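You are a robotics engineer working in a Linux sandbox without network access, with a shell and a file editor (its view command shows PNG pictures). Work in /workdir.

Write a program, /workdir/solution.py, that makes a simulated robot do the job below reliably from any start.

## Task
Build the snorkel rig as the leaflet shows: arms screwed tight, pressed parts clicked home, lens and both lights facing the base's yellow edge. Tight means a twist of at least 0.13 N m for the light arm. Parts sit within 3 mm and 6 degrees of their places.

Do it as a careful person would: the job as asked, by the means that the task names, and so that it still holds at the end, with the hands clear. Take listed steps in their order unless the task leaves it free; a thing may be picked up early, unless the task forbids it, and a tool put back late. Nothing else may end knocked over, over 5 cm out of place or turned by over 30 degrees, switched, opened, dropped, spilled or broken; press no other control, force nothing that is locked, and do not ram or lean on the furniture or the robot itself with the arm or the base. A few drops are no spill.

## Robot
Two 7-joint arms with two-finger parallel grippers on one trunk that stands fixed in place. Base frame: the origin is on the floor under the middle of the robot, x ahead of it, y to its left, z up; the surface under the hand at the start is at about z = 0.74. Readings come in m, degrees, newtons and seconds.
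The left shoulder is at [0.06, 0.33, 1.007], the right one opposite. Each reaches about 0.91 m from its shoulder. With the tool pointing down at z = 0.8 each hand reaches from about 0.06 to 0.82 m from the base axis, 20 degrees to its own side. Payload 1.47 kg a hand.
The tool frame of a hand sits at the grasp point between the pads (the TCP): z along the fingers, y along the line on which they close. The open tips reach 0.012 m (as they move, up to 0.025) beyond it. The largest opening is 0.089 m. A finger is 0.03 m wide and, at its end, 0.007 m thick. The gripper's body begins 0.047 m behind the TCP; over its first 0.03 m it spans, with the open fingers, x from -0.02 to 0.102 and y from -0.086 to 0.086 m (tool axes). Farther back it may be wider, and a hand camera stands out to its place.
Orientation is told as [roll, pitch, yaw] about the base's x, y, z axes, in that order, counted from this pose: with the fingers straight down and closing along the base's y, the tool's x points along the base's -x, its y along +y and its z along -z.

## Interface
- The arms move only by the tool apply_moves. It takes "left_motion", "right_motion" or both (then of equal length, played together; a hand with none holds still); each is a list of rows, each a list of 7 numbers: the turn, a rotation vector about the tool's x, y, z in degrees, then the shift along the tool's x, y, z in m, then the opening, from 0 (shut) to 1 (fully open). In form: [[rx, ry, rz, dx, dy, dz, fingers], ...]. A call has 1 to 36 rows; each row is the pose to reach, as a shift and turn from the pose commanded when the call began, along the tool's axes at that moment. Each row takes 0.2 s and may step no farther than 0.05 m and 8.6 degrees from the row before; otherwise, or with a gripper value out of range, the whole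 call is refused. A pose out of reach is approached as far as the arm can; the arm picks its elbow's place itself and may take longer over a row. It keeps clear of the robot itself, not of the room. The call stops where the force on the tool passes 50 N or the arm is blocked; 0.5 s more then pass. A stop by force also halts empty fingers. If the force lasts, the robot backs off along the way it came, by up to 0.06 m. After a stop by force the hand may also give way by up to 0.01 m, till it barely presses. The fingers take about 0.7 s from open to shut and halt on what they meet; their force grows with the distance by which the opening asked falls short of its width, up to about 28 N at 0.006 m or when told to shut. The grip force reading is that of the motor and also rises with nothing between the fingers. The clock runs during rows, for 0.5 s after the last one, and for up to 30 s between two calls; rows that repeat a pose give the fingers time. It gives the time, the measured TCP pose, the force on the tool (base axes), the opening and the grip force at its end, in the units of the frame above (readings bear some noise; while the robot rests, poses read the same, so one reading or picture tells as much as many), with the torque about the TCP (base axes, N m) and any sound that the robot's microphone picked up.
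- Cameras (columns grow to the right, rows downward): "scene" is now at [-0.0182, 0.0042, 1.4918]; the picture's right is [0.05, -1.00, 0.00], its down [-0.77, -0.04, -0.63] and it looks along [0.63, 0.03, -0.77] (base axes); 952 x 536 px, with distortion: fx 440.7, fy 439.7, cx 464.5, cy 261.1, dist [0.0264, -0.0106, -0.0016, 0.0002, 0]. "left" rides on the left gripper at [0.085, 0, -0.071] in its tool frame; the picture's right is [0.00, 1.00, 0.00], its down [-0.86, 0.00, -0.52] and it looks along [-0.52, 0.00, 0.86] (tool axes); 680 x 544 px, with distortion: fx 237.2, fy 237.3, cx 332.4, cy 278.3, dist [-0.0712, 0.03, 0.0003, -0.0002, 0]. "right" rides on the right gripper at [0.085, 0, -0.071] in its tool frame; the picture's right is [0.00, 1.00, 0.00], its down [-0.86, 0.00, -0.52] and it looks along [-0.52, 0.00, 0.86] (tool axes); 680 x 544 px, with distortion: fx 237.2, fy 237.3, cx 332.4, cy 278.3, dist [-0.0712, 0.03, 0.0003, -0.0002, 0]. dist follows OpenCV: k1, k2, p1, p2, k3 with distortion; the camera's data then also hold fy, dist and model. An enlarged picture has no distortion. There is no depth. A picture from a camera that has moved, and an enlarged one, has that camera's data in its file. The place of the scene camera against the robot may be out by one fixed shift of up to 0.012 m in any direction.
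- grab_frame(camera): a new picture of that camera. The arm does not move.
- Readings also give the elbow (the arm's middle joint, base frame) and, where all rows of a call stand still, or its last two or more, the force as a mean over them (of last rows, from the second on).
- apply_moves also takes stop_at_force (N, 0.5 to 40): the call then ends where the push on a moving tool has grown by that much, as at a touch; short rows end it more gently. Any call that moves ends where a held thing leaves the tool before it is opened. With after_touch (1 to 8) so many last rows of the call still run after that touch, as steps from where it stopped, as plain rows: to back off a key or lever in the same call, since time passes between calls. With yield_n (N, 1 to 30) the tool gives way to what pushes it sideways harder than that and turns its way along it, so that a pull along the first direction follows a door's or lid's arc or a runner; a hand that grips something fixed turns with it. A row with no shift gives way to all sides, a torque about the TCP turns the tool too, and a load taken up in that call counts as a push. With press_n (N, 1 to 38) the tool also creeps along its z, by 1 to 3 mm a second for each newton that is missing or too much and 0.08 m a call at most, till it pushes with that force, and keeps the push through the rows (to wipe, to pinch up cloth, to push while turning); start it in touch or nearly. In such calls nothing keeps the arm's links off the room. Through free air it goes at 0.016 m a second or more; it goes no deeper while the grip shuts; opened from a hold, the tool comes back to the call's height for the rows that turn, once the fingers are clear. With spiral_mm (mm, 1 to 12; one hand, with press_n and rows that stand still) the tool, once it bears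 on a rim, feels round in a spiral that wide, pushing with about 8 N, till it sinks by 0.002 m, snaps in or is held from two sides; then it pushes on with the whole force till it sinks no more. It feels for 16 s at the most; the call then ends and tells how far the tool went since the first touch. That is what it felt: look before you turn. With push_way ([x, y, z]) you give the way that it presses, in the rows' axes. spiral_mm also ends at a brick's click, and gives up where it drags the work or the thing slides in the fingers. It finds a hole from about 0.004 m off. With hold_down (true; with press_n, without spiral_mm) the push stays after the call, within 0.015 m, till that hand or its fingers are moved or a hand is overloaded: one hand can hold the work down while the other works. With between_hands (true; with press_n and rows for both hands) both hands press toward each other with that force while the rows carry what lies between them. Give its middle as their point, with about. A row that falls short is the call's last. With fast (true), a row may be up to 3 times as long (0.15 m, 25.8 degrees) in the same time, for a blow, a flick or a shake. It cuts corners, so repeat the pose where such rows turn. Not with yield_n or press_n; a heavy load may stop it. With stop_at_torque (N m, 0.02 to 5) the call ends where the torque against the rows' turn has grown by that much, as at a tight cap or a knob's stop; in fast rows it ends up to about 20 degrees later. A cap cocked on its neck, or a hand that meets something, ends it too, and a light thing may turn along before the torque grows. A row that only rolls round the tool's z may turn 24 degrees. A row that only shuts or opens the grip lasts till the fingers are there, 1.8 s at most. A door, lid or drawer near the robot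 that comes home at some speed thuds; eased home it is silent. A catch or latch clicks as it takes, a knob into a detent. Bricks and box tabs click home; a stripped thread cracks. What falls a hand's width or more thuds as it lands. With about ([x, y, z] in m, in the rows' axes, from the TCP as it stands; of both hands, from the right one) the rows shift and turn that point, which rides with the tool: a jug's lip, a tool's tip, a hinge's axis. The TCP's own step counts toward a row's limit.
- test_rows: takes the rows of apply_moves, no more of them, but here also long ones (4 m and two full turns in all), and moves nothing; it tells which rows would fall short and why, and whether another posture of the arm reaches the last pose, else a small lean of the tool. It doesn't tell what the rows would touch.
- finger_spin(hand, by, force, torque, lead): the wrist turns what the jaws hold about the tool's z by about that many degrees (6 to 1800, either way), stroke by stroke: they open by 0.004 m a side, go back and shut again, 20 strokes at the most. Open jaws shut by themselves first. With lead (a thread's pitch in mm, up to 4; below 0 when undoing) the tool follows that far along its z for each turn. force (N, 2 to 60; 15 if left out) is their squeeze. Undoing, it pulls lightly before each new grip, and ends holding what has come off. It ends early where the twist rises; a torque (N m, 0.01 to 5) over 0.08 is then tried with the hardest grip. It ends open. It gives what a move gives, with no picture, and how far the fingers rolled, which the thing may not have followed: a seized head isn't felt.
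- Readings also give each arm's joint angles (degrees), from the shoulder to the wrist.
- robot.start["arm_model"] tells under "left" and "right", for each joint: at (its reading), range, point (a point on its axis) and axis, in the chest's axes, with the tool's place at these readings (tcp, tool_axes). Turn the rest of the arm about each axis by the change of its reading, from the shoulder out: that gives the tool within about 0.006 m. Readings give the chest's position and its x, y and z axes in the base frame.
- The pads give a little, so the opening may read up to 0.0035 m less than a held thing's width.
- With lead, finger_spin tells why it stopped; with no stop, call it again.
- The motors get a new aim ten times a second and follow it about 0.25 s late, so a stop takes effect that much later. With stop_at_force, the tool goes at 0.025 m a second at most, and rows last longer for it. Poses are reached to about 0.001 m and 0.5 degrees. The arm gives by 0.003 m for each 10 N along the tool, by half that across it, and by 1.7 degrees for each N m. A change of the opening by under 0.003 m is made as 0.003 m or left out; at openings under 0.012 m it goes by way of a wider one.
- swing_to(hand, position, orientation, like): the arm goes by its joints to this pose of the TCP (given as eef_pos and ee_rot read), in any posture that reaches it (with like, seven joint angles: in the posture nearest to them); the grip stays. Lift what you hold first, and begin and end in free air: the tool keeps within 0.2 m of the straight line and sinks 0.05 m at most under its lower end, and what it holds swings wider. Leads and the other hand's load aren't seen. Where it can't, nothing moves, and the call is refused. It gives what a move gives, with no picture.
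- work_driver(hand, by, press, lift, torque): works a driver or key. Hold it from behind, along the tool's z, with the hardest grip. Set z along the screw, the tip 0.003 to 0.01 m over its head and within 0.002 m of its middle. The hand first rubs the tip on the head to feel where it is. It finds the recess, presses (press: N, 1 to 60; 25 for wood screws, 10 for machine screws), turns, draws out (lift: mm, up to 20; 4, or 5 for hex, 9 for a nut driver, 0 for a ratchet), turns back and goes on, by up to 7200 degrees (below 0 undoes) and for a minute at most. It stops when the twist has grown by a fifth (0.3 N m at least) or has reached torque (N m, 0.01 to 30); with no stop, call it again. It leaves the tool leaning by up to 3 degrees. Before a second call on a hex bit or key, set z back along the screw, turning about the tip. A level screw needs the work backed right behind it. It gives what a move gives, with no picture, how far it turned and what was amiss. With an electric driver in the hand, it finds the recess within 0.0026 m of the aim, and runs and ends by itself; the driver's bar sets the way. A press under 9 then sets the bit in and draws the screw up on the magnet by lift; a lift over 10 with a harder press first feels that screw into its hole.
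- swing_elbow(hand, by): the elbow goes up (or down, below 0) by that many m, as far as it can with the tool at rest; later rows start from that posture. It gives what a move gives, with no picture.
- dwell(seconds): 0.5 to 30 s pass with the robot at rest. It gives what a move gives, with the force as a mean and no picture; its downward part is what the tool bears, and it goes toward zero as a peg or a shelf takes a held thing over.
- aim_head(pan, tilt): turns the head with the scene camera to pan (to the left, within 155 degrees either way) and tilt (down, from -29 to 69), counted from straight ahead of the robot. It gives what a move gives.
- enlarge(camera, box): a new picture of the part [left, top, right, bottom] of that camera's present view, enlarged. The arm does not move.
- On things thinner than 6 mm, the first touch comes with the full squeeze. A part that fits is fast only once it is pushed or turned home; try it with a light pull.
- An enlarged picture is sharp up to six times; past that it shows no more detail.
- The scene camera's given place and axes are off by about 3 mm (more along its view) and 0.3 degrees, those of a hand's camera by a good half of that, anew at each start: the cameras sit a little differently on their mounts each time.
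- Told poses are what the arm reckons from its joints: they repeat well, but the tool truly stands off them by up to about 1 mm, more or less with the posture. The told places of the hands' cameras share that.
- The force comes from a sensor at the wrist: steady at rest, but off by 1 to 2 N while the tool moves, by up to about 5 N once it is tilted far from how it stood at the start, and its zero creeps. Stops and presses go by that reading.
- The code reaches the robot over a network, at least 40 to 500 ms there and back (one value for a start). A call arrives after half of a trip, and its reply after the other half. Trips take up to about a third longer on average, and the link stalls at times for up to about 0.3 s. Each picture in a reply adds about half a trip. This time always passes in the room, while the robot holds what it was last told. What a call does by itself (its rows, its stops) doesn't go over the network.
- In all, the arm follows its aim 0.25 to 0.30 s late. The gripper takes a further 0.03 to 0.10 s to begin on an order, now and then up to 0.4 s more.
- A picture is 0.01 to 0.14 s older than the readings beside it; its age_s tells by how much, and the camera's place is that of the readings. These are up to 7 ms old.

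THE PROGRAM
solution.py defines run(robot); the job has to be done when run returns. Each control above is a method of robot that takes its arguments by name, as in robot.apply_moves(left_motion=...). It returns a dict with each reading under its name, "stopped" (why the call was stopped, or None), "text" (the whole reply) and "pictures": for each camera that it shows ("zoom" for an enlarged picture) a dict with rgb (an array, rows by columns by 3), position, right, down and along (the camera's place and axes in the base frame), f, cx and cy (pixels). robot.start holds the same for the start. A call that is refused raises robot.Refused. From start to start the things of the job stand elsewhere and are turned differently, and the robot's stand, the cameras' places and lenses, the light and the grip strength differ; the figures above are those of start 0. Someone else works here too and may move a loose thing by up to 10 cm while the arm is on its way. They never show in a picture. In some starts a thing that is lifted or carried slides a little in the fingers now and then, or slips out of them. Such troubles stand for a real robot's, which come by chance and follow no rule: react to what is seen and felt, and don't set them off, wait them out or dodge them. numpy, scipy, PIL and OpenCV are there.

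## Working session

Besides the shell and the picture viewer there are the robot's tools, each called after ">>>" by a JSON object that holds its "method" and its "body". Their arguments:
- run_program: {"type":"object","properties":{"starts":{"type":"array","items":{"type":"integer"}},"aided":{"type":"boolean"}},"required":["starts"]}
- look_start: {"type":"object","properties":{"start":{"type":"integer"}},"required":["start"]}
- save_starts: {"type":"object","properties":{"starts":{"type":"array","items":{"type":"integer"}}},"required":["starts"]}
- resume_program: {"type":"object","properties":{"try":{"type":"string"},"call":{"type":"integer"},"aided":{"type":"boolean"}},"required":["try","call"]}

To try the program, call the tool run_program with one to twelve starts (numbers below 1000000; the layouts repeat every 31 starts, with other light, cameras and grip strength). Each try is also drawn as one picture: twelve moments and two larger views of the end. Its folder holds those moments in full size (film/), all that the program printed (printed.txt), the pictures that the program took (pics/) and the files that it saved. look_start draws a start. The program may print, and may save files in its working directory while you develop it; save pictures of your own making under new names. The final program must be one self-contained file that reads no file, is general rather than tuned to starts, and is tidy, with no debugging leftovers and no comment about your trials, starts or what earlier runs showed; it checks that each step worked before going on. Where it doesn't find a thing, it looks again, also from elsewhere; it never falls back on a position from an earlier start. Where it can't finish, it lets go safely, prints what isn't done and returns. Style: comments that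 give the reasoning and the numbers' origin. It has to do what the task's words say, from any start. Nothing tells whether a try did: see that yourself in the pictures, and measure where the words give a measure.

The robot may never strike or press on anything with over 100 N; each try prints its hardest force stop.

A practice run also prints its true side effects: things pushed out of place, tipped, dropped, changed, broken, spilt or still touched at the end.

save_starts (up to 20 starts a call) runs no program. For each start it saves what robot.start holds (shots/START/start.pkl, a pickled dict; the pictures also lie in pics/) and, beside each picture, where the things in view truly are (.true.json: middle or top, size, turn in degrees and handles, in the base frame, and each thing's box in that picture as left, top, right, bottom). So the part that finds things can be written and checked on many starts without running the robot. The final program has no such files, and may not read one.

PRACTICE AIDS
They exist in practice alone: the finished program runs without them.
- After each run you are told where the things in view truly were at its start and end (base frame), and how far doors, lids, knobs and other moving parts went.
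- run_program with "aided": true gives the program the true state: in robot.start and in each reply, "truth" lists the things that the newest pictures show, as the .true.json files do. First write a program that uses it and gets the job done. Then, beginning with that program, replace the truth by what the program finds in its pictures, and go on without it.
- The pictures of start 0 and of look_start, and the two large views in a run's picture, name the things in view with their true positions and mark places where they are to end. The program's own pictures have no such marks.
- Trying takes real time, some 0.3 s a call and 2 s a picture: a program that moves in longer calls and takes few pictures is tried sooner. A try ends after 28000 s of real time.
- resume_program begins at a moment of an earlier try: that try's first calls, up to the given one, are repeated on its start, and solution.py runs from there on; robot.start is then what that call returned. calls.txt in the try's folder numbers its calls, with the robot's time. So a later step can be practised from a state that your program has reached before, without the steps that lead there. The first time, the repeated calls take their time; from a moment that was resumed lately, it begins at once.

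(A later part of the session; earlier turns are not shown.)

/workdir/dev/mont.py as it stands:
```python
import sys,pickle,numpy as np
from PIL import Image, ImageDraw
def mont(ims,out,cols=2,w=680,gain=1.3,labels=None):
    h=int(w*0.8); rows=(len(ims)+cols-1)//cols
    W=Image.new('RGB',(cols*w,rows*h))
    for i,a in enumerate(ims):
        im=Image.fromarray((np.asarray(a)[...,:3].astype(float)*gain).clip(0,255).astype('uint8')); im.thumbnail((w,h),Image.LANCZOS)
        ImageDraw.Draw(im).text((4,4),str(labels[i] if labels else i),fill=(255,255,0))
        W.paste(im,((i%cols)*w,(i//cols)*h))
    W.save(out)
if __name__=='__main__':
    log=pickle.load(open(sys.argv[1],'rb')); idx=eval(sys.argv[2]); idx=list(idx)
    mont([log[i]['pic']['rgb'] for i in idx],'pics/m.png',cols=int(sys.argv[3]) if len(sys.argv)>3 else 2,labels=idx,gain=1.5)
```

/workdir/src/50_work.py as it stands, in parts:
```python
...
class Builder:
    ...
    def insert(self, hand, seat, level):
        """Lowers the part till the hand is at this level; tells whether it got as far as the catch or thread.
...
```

```bash
cd /workdir && W=165 dev/lg 017_start12 | sed -n '/===== filter/,$p' | grep -v "^[0-9c]* \(rig\|mouth\|go\)" | head -64
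```

```text
1118c309 ===== filter [-8 -26.6 14.4] cpu714
1122c311 route filter 0.8s r0(1.0)d8w5 r0(1.0)d8w5
1129c315 inspect filter r [548.3 -268.8 746.2]y-107.0l0.3 d[-1 -2.3 0.2]r[0.2 0.3 -0.5] 0.99 n1 err[-0.5 0 0.2]y-1t0/0 #74
1133c318 inspect filter r d[0.3 -0.1 0.1]r[-0.1 -0.3 -1.4] 0.94 n2 err[-0.2 -0.1 0.2]y-2t0/0 #75
1141c326 hold filter w4.8 d[0 0 -0.3]r[0.1 0.1 0.4] [0.82 0.83] err[0.6 0.4 1 ]y-1t0/0 #76
1150c328 apply r d[-0.5 0.5 28 ] F[-0.4, 0.9, 0.4] Tz-0.02 w4.8 FORCE 
1151c329 apply r d[-0.2 0.4 28.3] F[-0.2, 0.7, 0.6] Tz-0.01 w4.8 
1152c330 apply r d[-0.3 0.9 28.2] F[-0.2, -0.2, 1.5] Tz-0.02 w4.8 FORCE 
1161c331 apply r {'press_n': 5, 'spiral_mm': 3} d[-1.2 -1.8 -0.7] F[-0.1, 4.0, 0.7] Tz-0.01 w5.2 it sank and bears again, or is held from two sides
1162c332 apply r d[-1.3 -1.3 -0.8] F[-1.3, 3.2, 3.9] Tz-0.04 w4.8 
1165c335 LOW verify filter loose d[1.2 -0.6 13.1]r[-4.8 0.4 0.1] [0.34 0.68 0.86] err[-0.4 -2.7 14.6]y-0t0/5 #79
1165c335 TROUBLE the filter isn't home
1165c335 ===== filter [-8 -26.6 14.4] cpu718
1171c338 route filter 1.4s r5(1.0)d8w5 r0(1.0)d8w5
1178c342 inspect filter r [477.9 30.7 766.3]y-170.9l15.6 d[-0.8 0.1 -3.5]r[-3 13.9 -0.6] 0.92 n2 err[-1.2 -2.6 11.1]y-1t0/16 #80
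1178c342 route filter 2.3s l16(1.7)d8w5 l0(1.0)d8w5
1191c348 inspect filter l [468.5 29.1 765 ]y-170.6l24.9 d[-4.1 -0.7 -3.3]r[-1.6 9.6 0.3] 0.85 n3 err[-5.3 -3.4 7.8]y-1t0/25 #81
1191c348 route filter 3.8s l15(2.1)d6w5 l10(1.8)d6w5
1197c351 inspect filter l [470 31 778.4]y-172.3l32.7 d[5.8 2 11.2]r[-1.2 7.9 -1.7] 0.87 n3 err[0.4 -1.3 19 ]y-2t0/33 #82
1197c351 route filter 1.9s l33(2.4)d8w5 l0(1.0)d8w5
1201c354 inspect filter l [458.4 28.8 773.4]y-167.8l41.2 d[-7.5 -1.8 -8 ]r[1 9.1 2.6] 0.86 n3 err[-7.1 -3.1 11 ]y2t0/41 #83
1201c354 route filter 3.3s l21(2.2)d6w5 l20(2.7)d6w5
1207c357 inspect filter l [456 28.1 771.3]y-168.0l40.4 d[-2.7 -0.9 -1.9]r[0.3 -0.7 -0.3] 0.89 n3 err[-9.8 -4 9.2]y2t0/40 #84
1211c360 inspect filter l d[-5.7 -1.3 -5.4]r[0.7 -2.9 -1 ] 0.92 n3 err[-15.4 -5.3 3.8]y1t0/37 #85
1214c361 TROUBLE the filter has moved
1214c361 ===== filter [-8 -26.6 14.4] cpu735
1217c367 SEEK far 2s filter:0.14 kept #86
1217c367 route filter 5.2s r8(2.3)d6w5 r30(4.3)d6w5
1231c370 inspect filter r [455.3 27.7 760.9]y-167.3l32.1 d[1.1 -0.1 -2 ]r[1.5 -5.1 1.3] 0.86 n3 err[-14.3 -5.4 1.7]y3t0/32 #87
1236c373 inspect filter r d[-0.1 0.9 0 ]r[-1.4 -0.4 -3 ] 0.91 n3 err[-14.5 -4.5 1.7]y-1t0/32 #88
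1244c381 hold filter w5.2 d[-0.3 0.1 -0.1]r[0.6 0.3 -0.8] [0.8 0.83] err[-13.8 -3.5 -5.7]t32/0 #89
1253c383 apply r d[0.3 1.1 27.1] F[-0.3, 0.3, 0.7] Tz-0.04 w5.2 FORCE 
1254c384 apply r d[0.2 0.4 26.9] F[-0.2, 0.4, 0.7] Tz-0.02 w5.2 
1256c385 apply r d[0 0.9 26.6] F[-1.1, 1.0, 1.9] Tz-0.01 w5.2 FORCE 
1265c386 apply r {'press_n': 5, 'spiral_mm': 3} d[-8 -0.9 21 ] F[-0.7, 0.5, 2.0] Tz-0.02 w5.2 it sank and bears again, or is held from two sides
1267c387 apply r d[-8.3 0.9 20.9] F[-1.7, 0.9, 1.8] Tz0.01 w5.2 FORCE 
1267c387 STUCK
1271c393 SLID hold filter w5.2 d[-2.4 0.1 4 ]r[0.1 0 -0.6] [0.79 0.83] err[-12.5 -3.2 -10.4]t32/0 #92
1271c393 ROUTE filter held 1.7s r30(5.7)d2w5 r0(0.9)d8w5 r0(1.0)d8w5
1277c395 NEAR r wrist off 33 gap 321 [504 -108 854]y-152l[14 -26] [-62 76 93 138 -102 63 56]
1277c396 hold filter w5.2 d[-0.3 0.1 -0.1]r[0 0.3 -0.1] [0.9] err[-11 -8.1 -11 ]t31/0 #95
1286c402 inspect filter r d[-11.7 -5.9 0 ]r[0.6 0.4 0.8] 0.83 n1 err[11.3 7.1 16 ]t102/1 #96
1286c402 route filter 1.6s r1(0.9)d8w5 r0(1.0)d8w5
1289c405 inspect filter r [508.9 -106 739.9]y-149.3l0.0 d[0.7 -0.1 -0.1]r[-0.6 -0.4 -0.1] 0.81 n2 err[11.9 7 15.9]t102/0 #97
1294c408 inspect filter r d[0 -0.1 -0.4]r[-0.1 0 -0.2] 0.81 n3 err[11.9 7 15.5]t102/0 #98
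1299c412 TROUBLE the jaws missed the filter
1299c412 ===== filter [-8 -26.6 14.4] cpu753
1302c418 SEEK far 2s filter:0.39 kept #99
1302c418 route filter 1.4s r0(0.9)d8w5 r0(1.0)d8w5
1312c421 inspect filter r [504 -109.1 740 ]y-149.0l0.5 d[-4.8 -3.3 0.5]r[0.5 0.2 0.5] 0.89 n1 err[7.1 3.6 16 ]t102/0 #100
1316c424 inspect filter r d[-0.3 -0.1 -0.1]r[0 0.2 0.2] 0.73 n2 err[6.8 3.5 15.9]t102/1 #101
1321c428 TROUBLE the jaws missed the filter
1321c428 ===== filter [-8 -26.6 14.4] cpu758
1324c434 SEEK far 2s filter:0.28 kept #102
1324c434 route filter 1.4s r1(0.9)d8w5 r0(1.0)d8w5
1333c437 inspect filter r [512.1 -104.8 739.9]y-149.8l0.4 d[8.1 4.9 0 ]r[-0.8 -0.6 -1.1] 0.91 n1 err[15 8.4 15.9]t102/0 #103
1333c437 route filter 1.3s r0(0.9)d8w5 r0(1.0)d8w5
1336c440 inspect filter r [511.9 -104.5 739.8]y-149.0l0.5 d[0.1 -0.2 -0.1]r[0.8 0.4 0.8] 0.88 n2 err[15 8.2 15.8]t102/0 #104
1340c443 inspect filter r d[0 0 -0.1]r[0.1 0.1 0.3] 0.77 n3 err[15 8.3 15.7]t102/1 #105
1346c447 TROUBLE the jaws missed the filter
1346c447 ===== filter [-8 -26.6 14.4] cpu764
1349c453 SEEK far 2s filter:0.43 kept #106
1349c453 route filter 1.6s r1(0.9)d8w5 r0(1.0)d8w5
1358c456 inspect filter r [511.6 -104.7 740 ]y30.5l0.3 d[-0.6 0.1 0.3]r[-0.7 -0.6 -0.7] 0.88 n1 err[14.4 8.4 16 ]t102/0 #107
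```

```bash
cd /workdir && ls runs/017_start11/pics | head -12 | tr '\n' ' '; python3 - <<'E'
import sys,glob; sys.path.insert(0,'dev')
from mont import *
fs=[glob.glob(f'runs/017_start{s}/ov/{i:03d}_*')[0] for s,i in ((5,45),(12,79),(12,80),(12,96),(10,83),(11,27))]
ims=[np.asarray(Image.open(f))/1.4 for f in fs]
ps=sorted(glob.glob('runs/017_start11/pics/*zoom*.png'))[:4]; print(ps)
ims+=[Image.open(f) for f in ps[2:4]]+[Image.open(ps[0])]
mont(ims,'pics/m.png',cols=3,w=500,gain=1.4)
E
```

```text
000_left.json 000_left.png 000_right.json 000_right.png 000_scene.json 000_scene.png 001_zoom.json 001_zoom.png 002_zoom.json 002_zoom.png 006_zoom.json 006_zoom.png ['runs/017_start11/pics/001_zoom.png', 'runs/017_start11/pics/002_zoom.png', 'runs/017_start11/pics/006_zoom.png', 'runs/017_start11/pics/007_zoom.png']
```

View /workdir/pics/m.png

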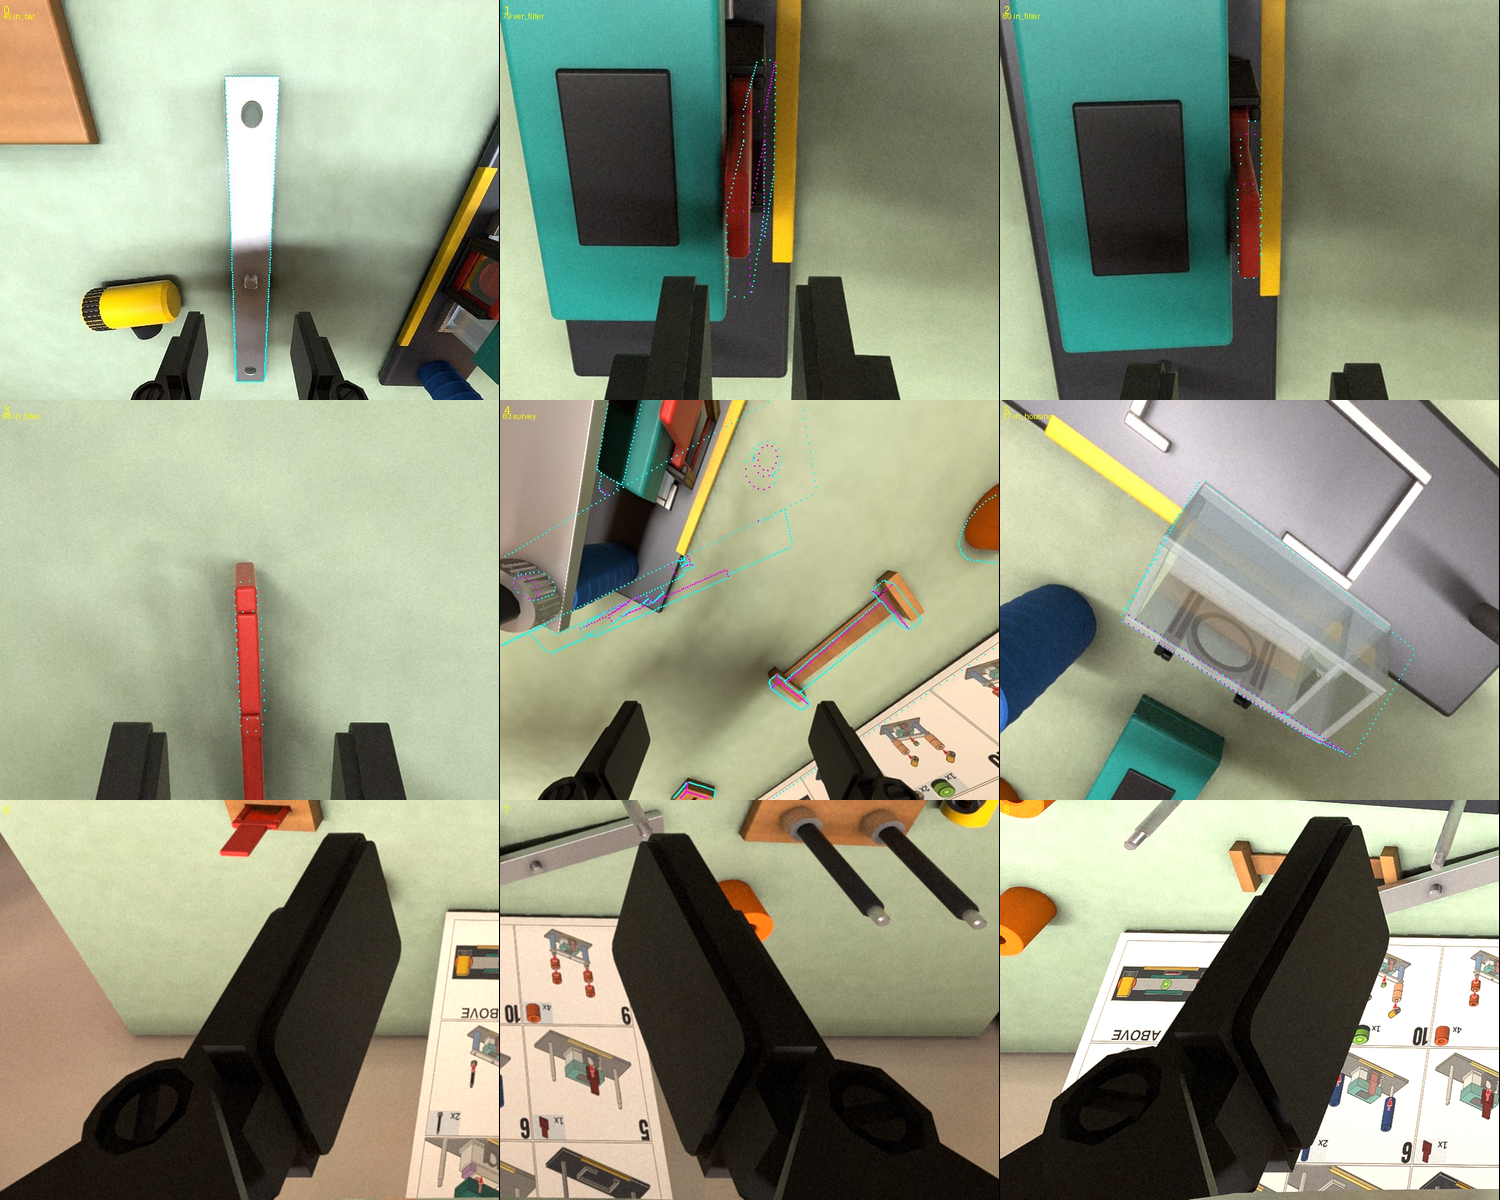

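```bash
cd /workdir && wc -l src/* && cat src/00_head.py src/10_shapes.py
```

```text
    10 src/00_head.py
   238 src/10_shapes.py
   333 src/15_parts.py
   185 src/20_fit.py
   166 src/25_find.py
   254 src/28_bench.py
    83 src/29_camera.py
   236 src/30_hand.py
   205 src/40_plan.py
   522 src/50_work.py
  2232 total
import contextlib
import copy
import functools
import itertools
import re

import cv2
import numpy as np
from scipy.spatial import cKDTree
from scipy.spatial.transform import Rotation
# ----------------------------------------------------------------------------------------------
# Rigid poses and shapes
# ----------------------------------------------------------------------------------------------

MM = 1e-3
UP = np.array([0.0, 0.0, 1.0])


def unit(v):
    v = np.asarray(v, float)
    return v / np.maximum(np.linalg.norm(v, axis=-1, keepdims=True), 1e-12)


def turn(axis, degrees):
    return Rotation.from_rotvec(unit(axis) * degrees, degrees=True).as_matrix()


def pose(position=(0, 0, 0), rotation=None):
    T = np.eye(4)
    T[:3, 3] = position
    if rotation is not None:
        T[:3, :3] = rotation
    return T


def upright(x, y, z, yaw=0.0):
    return pose((x, y, z), turn(UP, yaw))


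def inverse(T):
    return pose(-T[:3, :3].T @ T[:3, 3], T[:3, :3].T)


def carry(T, points):
    return np.asarray(points, float) @ T[:3, :3].T + T[:3, 3]


def shifted(T, by):
    return pose(T[:3, 3] + by, T[:3, :3])


def yaw_of(T):
    return np.degrees(np.arctan2(T[1, 0], T[0, 0]))


def lean_of(T):
    return np.degrees(np.arccos(np.clip(T[2, 2], -1, 1)))


def angle_between(A, B):
    return np.degrees(np.arccos(np.clip((np.trace(A[:3, :3].T @ B[:3, :3]) - 1) / 2, -1, 1)))


def distance(A, B):
    return np.linalg.norm(A[:3, 3] - B[:3, 3])


def wrapped(degrees, period=360.0):
    return (degrees + period / 2) % period - period / 2


def first(items):
    return items[0]


def spaced(low, high, step):
    """The middles of equal pieces of low..high that are about one step long."""
    n = max(1, int(round((high - low) / step)))
    return low + (np.arange(n) + 0.5) * (high - low) / n


class Shape:
    """A rigid thing made of boxes and turned pieces (sizes given in mm, kept in m).

    It holds what the rest needs of it: solids (what hides things and what a hand may hit), edge
    samples (to fit its pose in a picture) and coloured skin samples (to find and recognise it).
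    """

    def __init__(self, build, step):
        self.step = step
        self.solids, self.rims, self.barrels, self.patches = [], [], [], []
        build(self)

        def stacked(rows, width, lengths):
            table = np.vstack(rows).astype(float) if rows else np.zeros((0, width))
            table[:, lengths] *= MM
            return table
        self.solids = stacked(self.solids, 7, [0, 1, 2, 3, 4, 5])
        self.rims = stacked(self.rims, 15, [0, 1, 2, 12])
        self.barrels = stacked(self.barrels, 9, [0, 1, 2, 6])
        self.patches = stacked(self.patches, 8, [0, 1, 2])
        self.colours = set(self.patches[:, 6])
        self.hull = np.vstack([self.rims[:, :3] + self.rims[:, 12:13] * self.rims[:, i:i + 3] for i in (6, 9)])
        low, high = self.hull.min(0), self.hull.max(0)
        self.middle, self.top = (low + high) / 2, high[2]
        self.radius = np.linalg.norm(self.hull - self.middle, axis=1).max()

    def _rim(self, points, along, side1, side2, bevel, weight):
        n = len(points)
        self.rims.append(np.c_[points, np.broadcast_to(along, (n, 3)), np.broadcast_to(side1, (n, 3)),
                               np.broadcast_to(side2, (n, 3)), np.tile([bevel, weight, len(self.solids)], (n, 1))])

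    def _patch(self, points, normals, colour):
        if colour:
            n = len(points)
            self.patches.append(np.c_[points, np.broadcast_to(normals, (n, 3)),
                                      np.tile([COLOUR_INDEX[colour], len(self.solids)], (n, 1))])

    def box(self, x, y, z, colour=None, bevel=0.0, weight=1.0):
        low, high = np.sort(np.array([x, y, z], float), axis=1).T
        middle, half, axes = (low + high) / 2, (high - low) / 2, np.eye(3)
        for i in range(3):
            j, k = (i + 1) % 3, (i + 2) % 3
            run = spaced(-half[i] + bevel, half[i] - bevel, self.step)[:, None] * axes[i]
            for sj, sk in itertools.product((-1, 1), repeat=2):
                corner = middle + sj * (half[j] - bevel) * axes[j] + sk * (half[k] - bevel) * axes[k]
                self._rim(corner + run, axes[i], sj * axes[j], sk * axes[k], bevel, weight)
            a, b = np.meshgrid(spaced(-half[j], half[j], 2 * self.step), spaced(-half[k], half[k], 2 * self.step))
            for s in (-1, 1):
                self._patch(middle + s * half[i] * axes[i] + a.reshape(-1, 1) * axes[j] + b.reshape(-1, 1) * axes[k],
                            s * axes[i], colour)
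        self.solids.append([*middle, *half, -1])
        return self

    def turned(self, profile, colour=None, at=(0, 0, 0), axis=2, weight=1.0):
        """profile: (radius, height) corners from the bottom's middle, up the outside, to the top's middle."""
        profile, at, axes = np.array(profile, float), np.array(at, float), np.eye(3)
        w, u, v = axes[axis], axes[(axis + 1) % 3], axes[(axis + 2) % 3]
        edge = np.diff(profile, axis=0)
        normal = unit(np.c_[edge[:, 1], -edge[:, 0]])

        def spokes(radius, step):
            angle = spaced(0, 2 * np.pi, min(step / max(radius, 1e-6), np.pi / 6))[:, None]
            return np.cos(angle) * u + np.sin(angle) * v

        for i in range(1, len(profile) - 1):
            out = spokes(profile[i, 0], self.step)
            self._rim(at + profile[i, 0] * out + profile[i, 1] * w, np.cross(w, out),
                      normal[i - 1, 0] * out + normal[i - 1, 1] * w, normal[i, 0] * out + normal[i, 1] * w, 0.0, weight)
        for i, (start, way) in enumerate(zip(profile, edge)):
            if normal[i, 0] > 0.999:
                run = spaced(start[1], start[1] + way[1], self.step)[:, None]
                self.barrels.append(np.c_[at + run * w, np.tile([*w, start[0], weight, len(self.solids)], (len(run), 1))])
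            if normal[i, 0] > -0.5:
                for t in spaced(0, 1, 2 * self.step / np.linalg.norm(way)):
                    radius, height = start + t * way
                    out = spokes(radius, 2 * self.step)
                    self._patch(at + radius * out + height * w, normal[i, 0] * out + normal[i, 1] * w, colour)
        low, high, radius = profile[:, 1].min(), profile[:, 1].max(), profile[:, 0].max()
        self.solids.append([*(at + w * (low + high) / 2), *(radius * (u + v) + w * (high - low) / 2), axis])
        return self

    def rod(self, radius, z, colour=None, at=(0, 0, 0), axis=2, chamfer=0.0, weight=1.0):
        top = [(radius, z[1] - chamfer), (radius - chamfer, z[1])] if chamfer else [(radius, z[1])]
        return self.turned([(0, z[0]), (radius, z[0]), *top, (0, z[1])], colour, at, axis, weight)

    def hides(self, points, eye, owners=None):
        """Which of the points lie behind one of the solids (their own left out) as seen from eye."""
        ray = eye - points
        hidden = np.zeros(len(points), bool)
        ray = np.where(np.abs(ray) < 1e-9, 1e-9, ray)
        for n, solid in enumerate(self.solids):
            start, half, axis = points - solid[:3], solid[3:6] - 0.15 * MM, int(solid[6])
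            a, b = (-half - start) / ray, (half - start) / ray
            enter, leave = np.minimum(a, b).max(1), np.maximum(a, b).min(1)
            if axis >= 0:
                flat = [i for i in range(3) if i != axis]
                s, r = start[:, flat], ray[:, flat]
                rr, sr = (r * r).sum(1), (s * r).sum(1)
                square = sr * sr - rr * ((s * s).sum(1) - half[flat[0]] ** 2)
                root = np.sqrt(np.maximum(square, 0))
                enter, leave = np.maximum(enter, (-sr - root) / rr), np.minimum(leave, (-sr + root) / rr)
            hit = (leave > np.maximum(enter, 0)) & (enter < 1)
            hidden |= hit if owners is None else hit & (owners != n)
        return hidden

    def gap(self, points):
        """Distance from each point to the nearest solid; below 0 inside."""
        best = np.full(len(points), np.inf)
        for solid in self.solids:
            d, axis = np.abs(points - solid[:3]), int(solid[6])
            if axis >= 0:
                i, j = (axis + 1) % 3, (axis + 2) % 3
                d = np.c_[np.hypot(d[:, i], d[:, j]) - solid[3 + i], d[:, axis] - solid[3 + axis]]
            else:
                d = d - solid[3:6]
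            best = np.minimum(best, np.linalg.norm(np.maximum(d, 0), axis=1) + np.minimum(d.max(1), 0))
        return best

    def edges(self, eye):
        """Edge samples that face the eye: points, tangents, weights, outward ways (0 at creases), owners."""
        core, along, side1, side2 = (self.rims[:, i:i + 3] for i in (0, 3, 6, 9))
        bevel, weight, owner = self.rims[:, 12:].T
        sight = unit(eye - core)
        front1, front2 = (side1 * sight).sum(1) > 0.03, (side2 * sight).sum(1) > 0.03
        between = unit(side1 + side2)
        across = unit(np.cross(along, sight))
        across *= np.sign((across * between).sum(1))[:, None]
        crease = front1 & front2
        points = core + bevel[:, None] * np.where(crease[:, None], between, across)
        # A crease is only a change of shade spread over the bevel, so it counts less than an outline.
        parts = [(points, along, weight * np.where(crease, 0.35, 1.0), across * ~crease[:, None], owner)]
        parts[0] = tuple(a[(front1 | front2) & (weight > 0)] for a in parts[0])
        barrels = self.barrels[self.barrels[:, 7] > 0]
        core, along, radius = barrels[:, :3], barrels[:, 3:6], barrels[:, 6:7]
        sight = eye - core
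        sight -= along * (sight * along).sum(1, keepdims=True)
        sine = np.minimum(radius / np.maximum(np.linalg.norm(sight, axis=1, keepdims=True), 1e-9), 1)
        for s in (-1, 1):
            out = unit(sight) * sine + s * np.cross(along, unit(sight)) * np.sqrt(1 - sine ** 2)
            parts.append(tuple(a[sine[:, 0] < 0.9] for a in (core + radius * out, along, barrels[:, 7], out, barrels[:, 8])))
        return [np.concatenate(column) for column in zip(*parts)]

    def seen_edges(self, eye):
        *columns, owner = self.edges(eye)
        free = ~self.hides(columns[0], eye, owner)
        return [column[free] for column in columns]

    def seen_skin(self, eye):
        """Skin samples in sight: points, colour numbers and how squarely each faces the eye."""
        facing = (self.patches[:, 3:6] * unit(eye - self.patches[:, :3])).sum(1)
        skin, facing = self.patches[facing > 0.15], facing[facing > 0.15]
        free = ~self.hides(skin[:, :3], eye, skin[:, 7])
        return skin[free, :3], skin[free, 6].astype(int), facing[free]


def hidden_by(things, points, eye):
    """Which points (base frame) lie behind any of these (shape, pose) pairs."""
    hidden = np.zeros(len(points), bool)
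    ray = eye - points
    for shape, T in things:
        offset = carry(T, shape.middle) - points
        t = np.clip((offset * ray).sum(1) / (ray * ray).sum(1), 0, 1)
        near = (np.linalg.norm(offset - t[:, None] * ray, axis=1) < shape.radius) & ~hidden
        if near.any():
            back = inverse(T)
            hidden[near] = shape.hides(carry(back, points[near]), carry(back, eye))
    return hidden
```

```bash
cd /workdir && cat src/15_parts.py
```

```text
# ----------------------------------------------------------------------------------------------
# The parts of the kit
#
# Sizes are in mm, measured on the kit with the hand cameras. Each part's frame stands on its
# bottom with z up, x along the base and -y toward the yellow edge, as the leaflet has it.
# ----------------------------------------------------------------------------------------------

# Hue and its tolerance (degrees), then the ranges of saturation and value, measured on the kit
# with each camera's colours scaled so that the green table reads TABLE_RGB. The greys have no hue:
# they are told from the table by their tint and from each other mostly by their outlines.
TABLE_RGB = np.array([146.0, 160.0, 140.0])
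COLOURS = {
    "orange": (24, 7, (0.80, 1.0), (0.15, 1.0)),
    "wood": (26, 7, (0.45, 0.76), (0.15, 0.8)),
    "red": (4, 11, (0.45, 1.0), (0.15, 1.0)),
    "yellow": (47, 7, (0.50, 1.0), (0.25, 1.0)),
    "green": (78, 18, (0.46, 1.0), (0.10, 1.0)),
    "teal": (173, 18, (0.38, 1.0), (0.10, 0.8)),
    "blue": (213, 12, (0.45, 1.0), (0.10, 1.0)),
    "purple": (280, 18, (0.27, 1.0), (0.10, 0.9)),
    "black": (0, 180, (0.0, 1.0), (0.0, 0.20)),
    "slate": (0, 180, (0.0, 0.25), (0.08, 0.40)),
    "steel": (0, 180, (0.0, 0.24), (0.2, 1.0)),
    "clear": (0, 180, (0.0, 0.16), (0.28, 0.65)),
    "white": (0, 180, (0.0, 0.17), (0.36, 1.0)),
}
COLOUR_INDEX = {name: i for i, name in enumerate(COLOURS)}


def base_shape(s):
    s.box((-125, 125), (-40, 40), (0, 10), "slate", 1.5).box((-70, 70), (-42, -35.5), (4.7, 10.2), "yellow", 0.3)
    for side in (-1, 1):
        s.rod(5, (10, 100), "steel", (100 * side, 0, 0)).rod(4, (100, 114), "steel", (100 * side, 0, 0), chamfer=1.15)
        s.box((44.2 * side, 47.2 * side), (-20.2, 20.2), (8, 17), "steel", 0.3)
    s.box((-47.2, 47.2), (20.2, 23.2), (8, 17), "steel", 0.3)
    for x in ((-47.2, -32.5), (16.5, 47.2)):
        s.box(x, (-23.2, -20.2), (8, 17), "steel", 0.3)


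def housing_shape(s):
    for side in (-1, 1):
        s.box((-43, 43), (19 * side, 15.8 * side), (0, 42), "clear", 0.4)
        s.box((43 * side, 39.8 * side), (-15.8, 15.8), (0, 42), "clear", 0.4)
        s.box((-8 + 21.4 * side, -8 + 19.2 * side), (-32, -19), (0, 30), "black", 0.3)
        for y in ((-32, -29.6), (-23.6, -19)):
            s.box((-8 + 14.5 * side, -8 + 19.2 * side), y, (0, 30), "black", 0.3)
    s.box((23.85, 26.5), (-15.8, 15.8), (3.2, 40), "clear", 0.4)
    s.box((-39.8, 39.8), (-15.8, 15.8), (0, 3.2), "clear", weight=0)
    s.box((-27.2, 11.2), (-32, -19), (0, 3.2), "black", 0.3)
    s.rod(14.2, (-23.5, -19), None, (-8, 0, 21), axis=1, weight=0.3)


def camera_shape(s):
    s.box((-31, 31), (-12.1, 15), (0, 52), "white", 2.9)
    s.rod(5, (51, 52.4), "red", (18, 1.5, 0)).rod(11.3, (-14.6, -11), "black", (1.5, 0, 20), axis=1)
    s.box((-25, 25), (14, 15.2), (8, 44), "black", weight=0.3)


def cartridge_shape(s):
    s.box((-6, 6), (-14.5, 14.5), (0, 52), "purple", 1.2)


def lid_shape(s):
    s.box((-46.7, 46.7), (-22.7, 22.7), (0, 22.8), "teal", 1.0)
    s.box((-21.5, 21.5), (-11.6, 11.6), (22, 25.7), "black", 0.3)


def filter_shape(s):
    s.box((-17.5, 17.5), (-2.55, 2.55), (0, 35.3), "red", 0.5).box((-10.5, 10.5), (-2.45, 2.45), (34.5, 68), "red", 0.5)


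def grip_shape(s):
    s.turned([(0, 0), (13.6, 0), (15, 1.4), (15, 84.6), (5.4, 84.6), (0, 84.6)], "blue")


def bar_shape(s):
    s.box((-116, 116), (-14, 14), (0, 8), "steel", 0.7).rod(4.9, (8, 17), "steel", chamfer=0.8)
    for x in (-100, 100):
        s.rod(5.9, (7.9, 8.05), None, (x, 0, 0))


def arm_shape(s):
    s.rod(13, (0, 15.5)).rod(7.87, (15.5, 103.1), "black").rod(5, (103.1, 114.2), "steel", chamfer=1.2)


def float_shape(s):
    s.turned([(0, 0), (22, 0), (23, 1), (23, 41), (22, 42), (9.8, 42), (8.6, 40.8), (0, 40.8)], "orange")


def level_shape(s):
    s.rod(13.1, (0, 6.6), "black").rod(13, (6.6, 14.9), "green")
    s.rod(13.1, (14.9, 16.4), chamfer=0.7).rod(11, (16.3, 16.5), "green")


def light_shape(s):
    barrel = [(0, -30.5), (14.4, -30.5), (16, -29), (16, 28), (13, 31), (0, 31)]
    s.turned(barrel, "yellow", (0, 0, 29), axis=1).rod(16.4, (-29, -16), "black", (0, 0, 29), axis=1)
    s.turned([(0, 0), (10.1, 0), (11, 0.9), (11, 20), (0, 20)], "black").rod(5.3, (-0.05, 0.1))


def stand_shape(s):
    s.box((-35, 35), (-25, 25), (0, 16), "wood", 0.5)


def board_shape(s):
    s.box((-70, 70), (-98, 98), (0, 12), "wood", 1.0)


def rest_shape(s):
    s.box((-59, 59), (-11, 11), (0, 4), "wood")
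    for x in (-65, 65):
        s.box((x - 6, x + 6), (-25, 25), (0, 14), "wood", 0.5)


def leaflet_shape(s):
    s.box((-210, 210), (0, 3), (0, 300), "white")


def tip_reach(width):
    """How far the fingertips stand beyond the TCP at an opening, as felt on the table."""
    return np.interp(width / MM, (30, 45, 60, 75, 89), (24.6, 23.4, 21, 17.2, 12)) * MM


@functools.cache
def finger_shape(opening):
    """Both fingers in the tool frame at an opening in whole mm, as the hand cameras show them on average:
    pad, plate and rib, whose edges are exact, and the links behind them, which only hide things."""
    half, tip = opening / 2, tip_reach(opening * MM) / MM - 1.4

    def build(s):
        for side in (-1, 1):
            s.box((-14.5, 14.8), (side * half, side * (half + 2.6)), (tip - 36, tip + 0.1), None, 0.3)
            s.box((-14.7, 15.3), (side * (half + 2.4), side * (half + 7.6)), (tip - 39, tip - 0.1), None, 0.5)
            s.box((-8, 8.2), (side * (half + 7), side * (half + 13.7)), (tip - 39, tip - 6), None, 0.3)
            s.box((-15, 15), (side * (half + 2), side * (half + 40)), (tip - 70, tip - 32), weight=0)
    return Shape(build, 1.0)


@functools.cache
def gripper_shape(opening):
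    """The room that a hand takes up in its tool frame at an opening in whole mm, measured in the head camera.

    All but the fingers is drawn some 5 mm too large, since it is known less well.
    """
    half, tip = opening / 2, tip_reach(opening * MM) / MM
    elbow, elbow_z = 57 + 0.41 * opening, -33 - 0.33 * opening

    def build(s):
        for side in (-1, 1):
            s.box((-15, 15), (side * half, side * (half + 7.5)), (tip - 39, tip))
            s.box((-8, 8), (side * (half + 7), side * (half + 13.5)), (tip - 55, tip - 8))
            s.box((-15, 15), (side * half, side * (half + 17)), (tip - 58, tip - 37))
            s.box((-12, 12), (side * (half + 15), side * (half + elbow + 15) / 2), (-90, tip - 42))
            s.box((-12, 12), (side * 40, side * elbow), (-100, (tip - 42 + elbow_z) / 2))
        s.box((-30, 30), (-55, 55), (-80, -44)).box((-59, 42), (-55, 55), (-135, -75))
        s.box((68, 114), (-20, 20), (-105, -55)).box((30, 95), (-20, 20), (-128, -85))
        s.rod(60, (-310, -130))
    return Shape(build, 200.0)


X, Y, Z = np.eye(3)
BLOCK_SIDES = (Y, -Y, X, -X, Z)
DEPTHS = np.array([5.5, 8.5, 11.5, 16, 22, 30, 42]) * MM  # how far the tips may pass over a face
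HAND_EYE = np.array([0.085, 0, -0.071])  # a hand's camera in its tool frame, by the robot's description


def resting(down):
    """The rotation that lays a part with this direction of its own pointing down."""
    return Rotation.align_vectors([-UP], [unit(down)])[0].as_matrix()


class Kind:
    """One sort of thing: its shapes, the colour to seek it by, the ways it can lie and be held.

    period is the turn about its z after which it is the same again (0 if round); a tube is also the
    same upside down. usual and fallen name its own directions that may point down as it is laid out,
    and after a fall; it is put down only in a stable way. raised is how high its holder stands it; an
    askew kind seldom lies level; a soft one gives in the jaws; from the blind side its turn can't be told.
    A pinch is a closing axis and the block (x, y, z ranges) between the two faces that the pads
    may press on; on a round part these faces are lines. The first pinch is the best.
    """

    def __init__(self, name, build, colour, count=1, period=360, usual=(-Z,), fallen=(), stable=(), pinches=(),
                 raised=0.0, tube=False, askew=False, soft=False, blind=(0, 0, 0)):
        self.name, self.colour, self.count, self.period = name, colour, count, period
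        self.raised, self.askew, self.soft = raised * MM, askew, soft
        self.usual, self.fallen = [resting(d) for d in usual], [resting(d) for d in fallen]
        self.stable = [resting(d) for d in stable] or self.usual + self.fallen
        self.tumbled = [resting(turn(UP, round_about) @ turn(Y, over) @ -Z) for over in range(22, 90 if tube else 180, 22)
                        for round_about in spaced(0, period, 25 / np.sin(np.radians(over)))]
        self.shape = Shape(build, 2.0 if name != "leaflet" else 8.0)
        self.rough = Shape(build, min(max(3.0, self.shape.radius / MM / 20), 8.0))
        self.cloud = np.vstack([self.rough.hull[::2], self.rough.patches[:, :3]])
        self.spins = [pose(rotation=turn(UP, angle)) for angle in range(0, 360, period or 15)]
        self.alike = self.spins + [pose((0, 0, self.shape.top), turn(X, 180)) @ spin for spin in self.spins if tube]
        self.downs = np.array([-(R @ same[:3, :3])[2] for R in self.stable + self.fallen for same in self.alike])
        self.grasps = [(T, width, firmness, rank + 3 * (unit(carry(T, HAND_EYE) - self.shape.middle) @ blind > 0.85))
                       for rank, pinch in enumerate(pinches) for T, width, firmness in self.grasps_on(*pinch)]

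    @staticmethod
    def grasps_on(axis, *block):
        """(tool pose in the part's frame, width, firmness) for every way round to pinch this block.

        Firmness is the depth of the grip, but far less on a mere stub or off the part's middle, where
        a push would tip it. A stub may also lie near a corner of the pads, which lets a leaning hand
        reach down to it. A plate that lies flat is taken by its edges with those corners, which end
        1.4 mm over the table.
        """
        low, high = np.array(block, float).T * MM
        middle, size = (low + high) / 2, high - low
        face = np.stack(np.meshgrid(*np.linspace(low, high, 25).T), -1).reshape(-1, 3) - middle
        width, stub, plate = size @ axis, size.max() < 0.012, axis[1] == 0 and 0 < size[1] < 6 * MM
        for closing, angle in itertools.product((axis, -axis), range(0, 360, 10)):
            along = turn(closing, angle) @ (Y if axis[2] else -Z)
            across = np.cross(closing, along)
            axes, tips = np.c_[across, closing, along], along * tip_reach(width)
            for aside in (-0.01, 0, 0.01) if stub else (0,):
                covered = face[np.abs(face @ across - aside) < 0.012] @ along
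                for depth in DEPTHS[DEPTHS < np.ptp(covered) + 0.012]:
                    tcp = middle + across * aside + along * (covered.min() + depth) - tips
                    firmness = min(depth, 6 * MM) / 2 if stub else depth / 10 if abs(middle[0]) > 0.02 else depth
                    yield pose(tcp, axes), width, firmness
            if plate and abs(along[1]) > 0.5:
                down = Y * np.sign(along[1])
                corner = 0.015 * across * np.sign(round(across @ down, 3))
                yield pose(middle + down * (size[1] / 2 - 1.4 * MM) - corner - tips, axes), width, 3 * MM

    def nearest_alike(self, T, other):
        """Of the poses that leave the thing as it is at T, the one that is turned least from another."""
        return min((T @ same for same in self.alike), key=lambda P: angle_between(P, other))

    def lying(self, rotation, x, y, floor):
        """Its pose with this rotation and its middle over (x, y), resting on a level floor."""
        lowest = (self.shape.hull @ rotation[2]).min()
        middle = rotation @ self.shape.middle
        return pose((x - middle[0], y - middle[1], floor - lowest), rotation)

    def all_yaws(self, rotations, place, floor, step=None):
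        """Poses at a place for these rotations, by default in steps that move its ends by some 5 mm."""
        step = step or np.clip(np.degrees(5 * MM / self.shape.radius), 3, 10)
        return [self.lying(turn(UP, yaw) @ R, *place[:2], floor) for R in rotations
                for yaw in np.arange(0, max(self.period, 1) if abs(R[2, 2]) > 0.999 else 360, step)]


def round_pinch(radius, z):
    return [(Y, (0, 0), (-radius, radius), z)]


# In the order in which they are sought: plain and large things first, so that the greys are
# looked for only where nothing else explains the picture.
KINDS = {kind.name: kind for kind in (
    Kind("leaflet", leaflet_shape, "white", usual=[turn(X, 30) @ -Z]),
    Kind("base", base_shape, "slate"),
    Kind("float", float_shape, "orange", 4, 0, fallen=[X], pinches=round_pinch(23, (0, 42)), tube=True),
    Kind("grip", grip_shape, "blue", 2, 0, fallen=[X], pinches=round_pinch(14.9, (0, 84.6)), tube=True, soft=True),
    Kind("lid", lid_shape, "teal", 1, 180, fallen=(Z, Y, X),
         pinches=[(Y, (-45, 45), (-22.7, 22.7), (0, 23)), (Z, (-45, 45), (-22, 22), (0, 25))]),
    Kind("cartridge", cartridge_shape, "purple", 1, 180, fallen=(X, Y),
         pinches=[(axis, (-6, 6), (-14.5, 14.5), (0, 52)) for axis in (X, Y)]),
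    Kind("level", level_shape, "green", 1, 0, fallen=(X, Z), pinches=round_pinch(13, (0, 17))),
    # A light rests on its barrel and its socket, 80 degrees over, unless it leans or its bezel's ribs hold it.
    Kind("light", light_shape, "yellow", 2, usual=[turn(Y, a) @ -Z for a in (80, -80, 55, -55, 105, -105, 135, -135, 165, -165)],
         fallen=(-Z, Y, -Y), pinches=[(Y, (-9, 9), (-31, 31), (20, 38)), (X, (-16, 16), (-14, 27), (29, 29))],
         stable=(-Z, turn(Y, 80) @ -Z, turn(Y, -80) @ -Z), askew=True, blind=Z),
    Kind("filter", filter_shape, "red", 1, 180, fallen=[Y], raised=6,
         pinches=[(axis, (-10.6, 10.6), (-2.45, 2.45), (38, 68)) for axis in (Y, X)]),
    Kind("board", board_shape, "wood", 1, 180),
    Kind("stand", stand_shape, "wood", 1, 180),
    Kind("rest", rest_shape, "wood", 1, 180),
    Kind("arm", arm_shape, "black", 2, 0, fallen=[turn(Y, -3.4) @ X], raised=12, pinches=round_pinch(7.8, (20, 104))),
    # The bar may lie with one edge on a block of its rest.
    Kind("bar", bar_shape, "steel", 1, 180, usual=(-Z, turn(X, 16) @ -Z), fallen=(Y, turn(Y, 4.4) @ Z), stable=[-Z],
         askew=True, pinches=[(Y, (-15, 15), (-14, 14), (0, 8)), (X, (-4.9, 4.9), (0, 0), (8, 17))]),
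    Kind("camera", camera_shape, "white", fallen=BLOCK_SIDES,
         pinches=[(axis, (-31, 31), (-15, 15), (0, 52)) for axis in (Y, X)], stable=(-Z, Y, X, -X)),
    # The filter's holder leaves the housing's front bare only above it and at the cartridge's end.
    Kind("housing", housing_shape, "clear", fallen=BLOCK_SIDES, stable=(-Z, Y, X, -X),
         pinches=[(Y, (-43, 43), (-19, 19), (31, 42)), (Y, (19, 43), (-19, 19), (0, 42)),
                  (Z, (-43, 43), (-19, 19), (0, 42))]),
)}


class Seat:
    """Where a part belongs on the base (mm), and how it goes there.

    It slides the last travel mm in or on the receiver, an earlier seat's part or else the base, and
    then rests, is pressed or is screwed. The receiver's edges within span mm of the mouths (in the
    part's frame) are what the hand aims by. lean is the hand's lean that costs as much as a limit.
    """

    def __init__(self, name, place, travel, span, receiver=None, fixing=None, lean=18.0, mouths=None):
        self.kind, self.place, self.receiver = KINDS[name], pose(np.array(place) * MM), receiver
        self.travel, self.span, self.fixing, self.lean = travel * MM, span * MM, fixing, lean
        self.mouths = np.array(mouths or [(0, 0, travel)]) * MM
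        self.thing = None

    def pose(self, bench):
        """Its pose in the room, by where the receiver actually sits."""
        if self.receiver is None:
            return bench.base.pose @ self.place
        return self.receiver.thing.pose @ inverse(self.receiver.place) @ self.place

    def zone(self, bench):
        return carry(self.pose(bench), self.mouths), self.span

    def rise(self, bench, T):
        """How far over this seat a part at T is, if it is in line with it by the job's 3 mm and 6 degrees."""
        home = self.pose(bench)
        T = self.kind.nearest_alike(T, home)
        shift = (T - home)[:3, 3]
        turned = angle_between(home, T) if self.kind.period else lean_of(T)
        return shift[2] if np.hypot(*shift[:2]) < 3 * MM and turned < 6 else np.inf


def leaflet_seats():
    """The seats of the leaflet's steps 2 to 10, in its order."""
    posts = (-100, 100)
    housing = Seat("housing", (0, 0, 11), 6, 60, fixing="press")
    bar = Seat("bar", (0, 0, 95.5), 18.5, 25, mouths=[(x, 0, 18.5) for x in posts])
    arms = [Seat("arm", (x, 0, 104), 10, 25, fixing="screw", lean=0.5) for x in posts]
    return [
        housing,
        Seat("cartridge", (33.15, 0, 14.8), 38.5, 35, housing),
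        Seat("camera", (-8, 0, 14.8), 38.5, 45, housing),
        Seat("lid", (0, 0, 47.2), 20, 55, housing, "press"),
        Seat("filter", (-8, -26.6, 14.4), 56, 32, housing, mouths=[(0, 0, 27)]),
        *(Seat("grip", (x, 0, 11), 103, 30) for x in posts),
        bar,
        *arms,
        *(Seat("float", (x, 0, z), 218 - z, 40, arm) for z in (120, 162) for x, arm in zip(posts, arms)),
        Seat("level", (0, 0, 104), 8.5, 30, bar, "press"),
        *(Seat("light", (x, 0, 207.5), 10.7, 20, arm, "press", lean=32) for x, arm in zip(posts, arms)),
    ]
```

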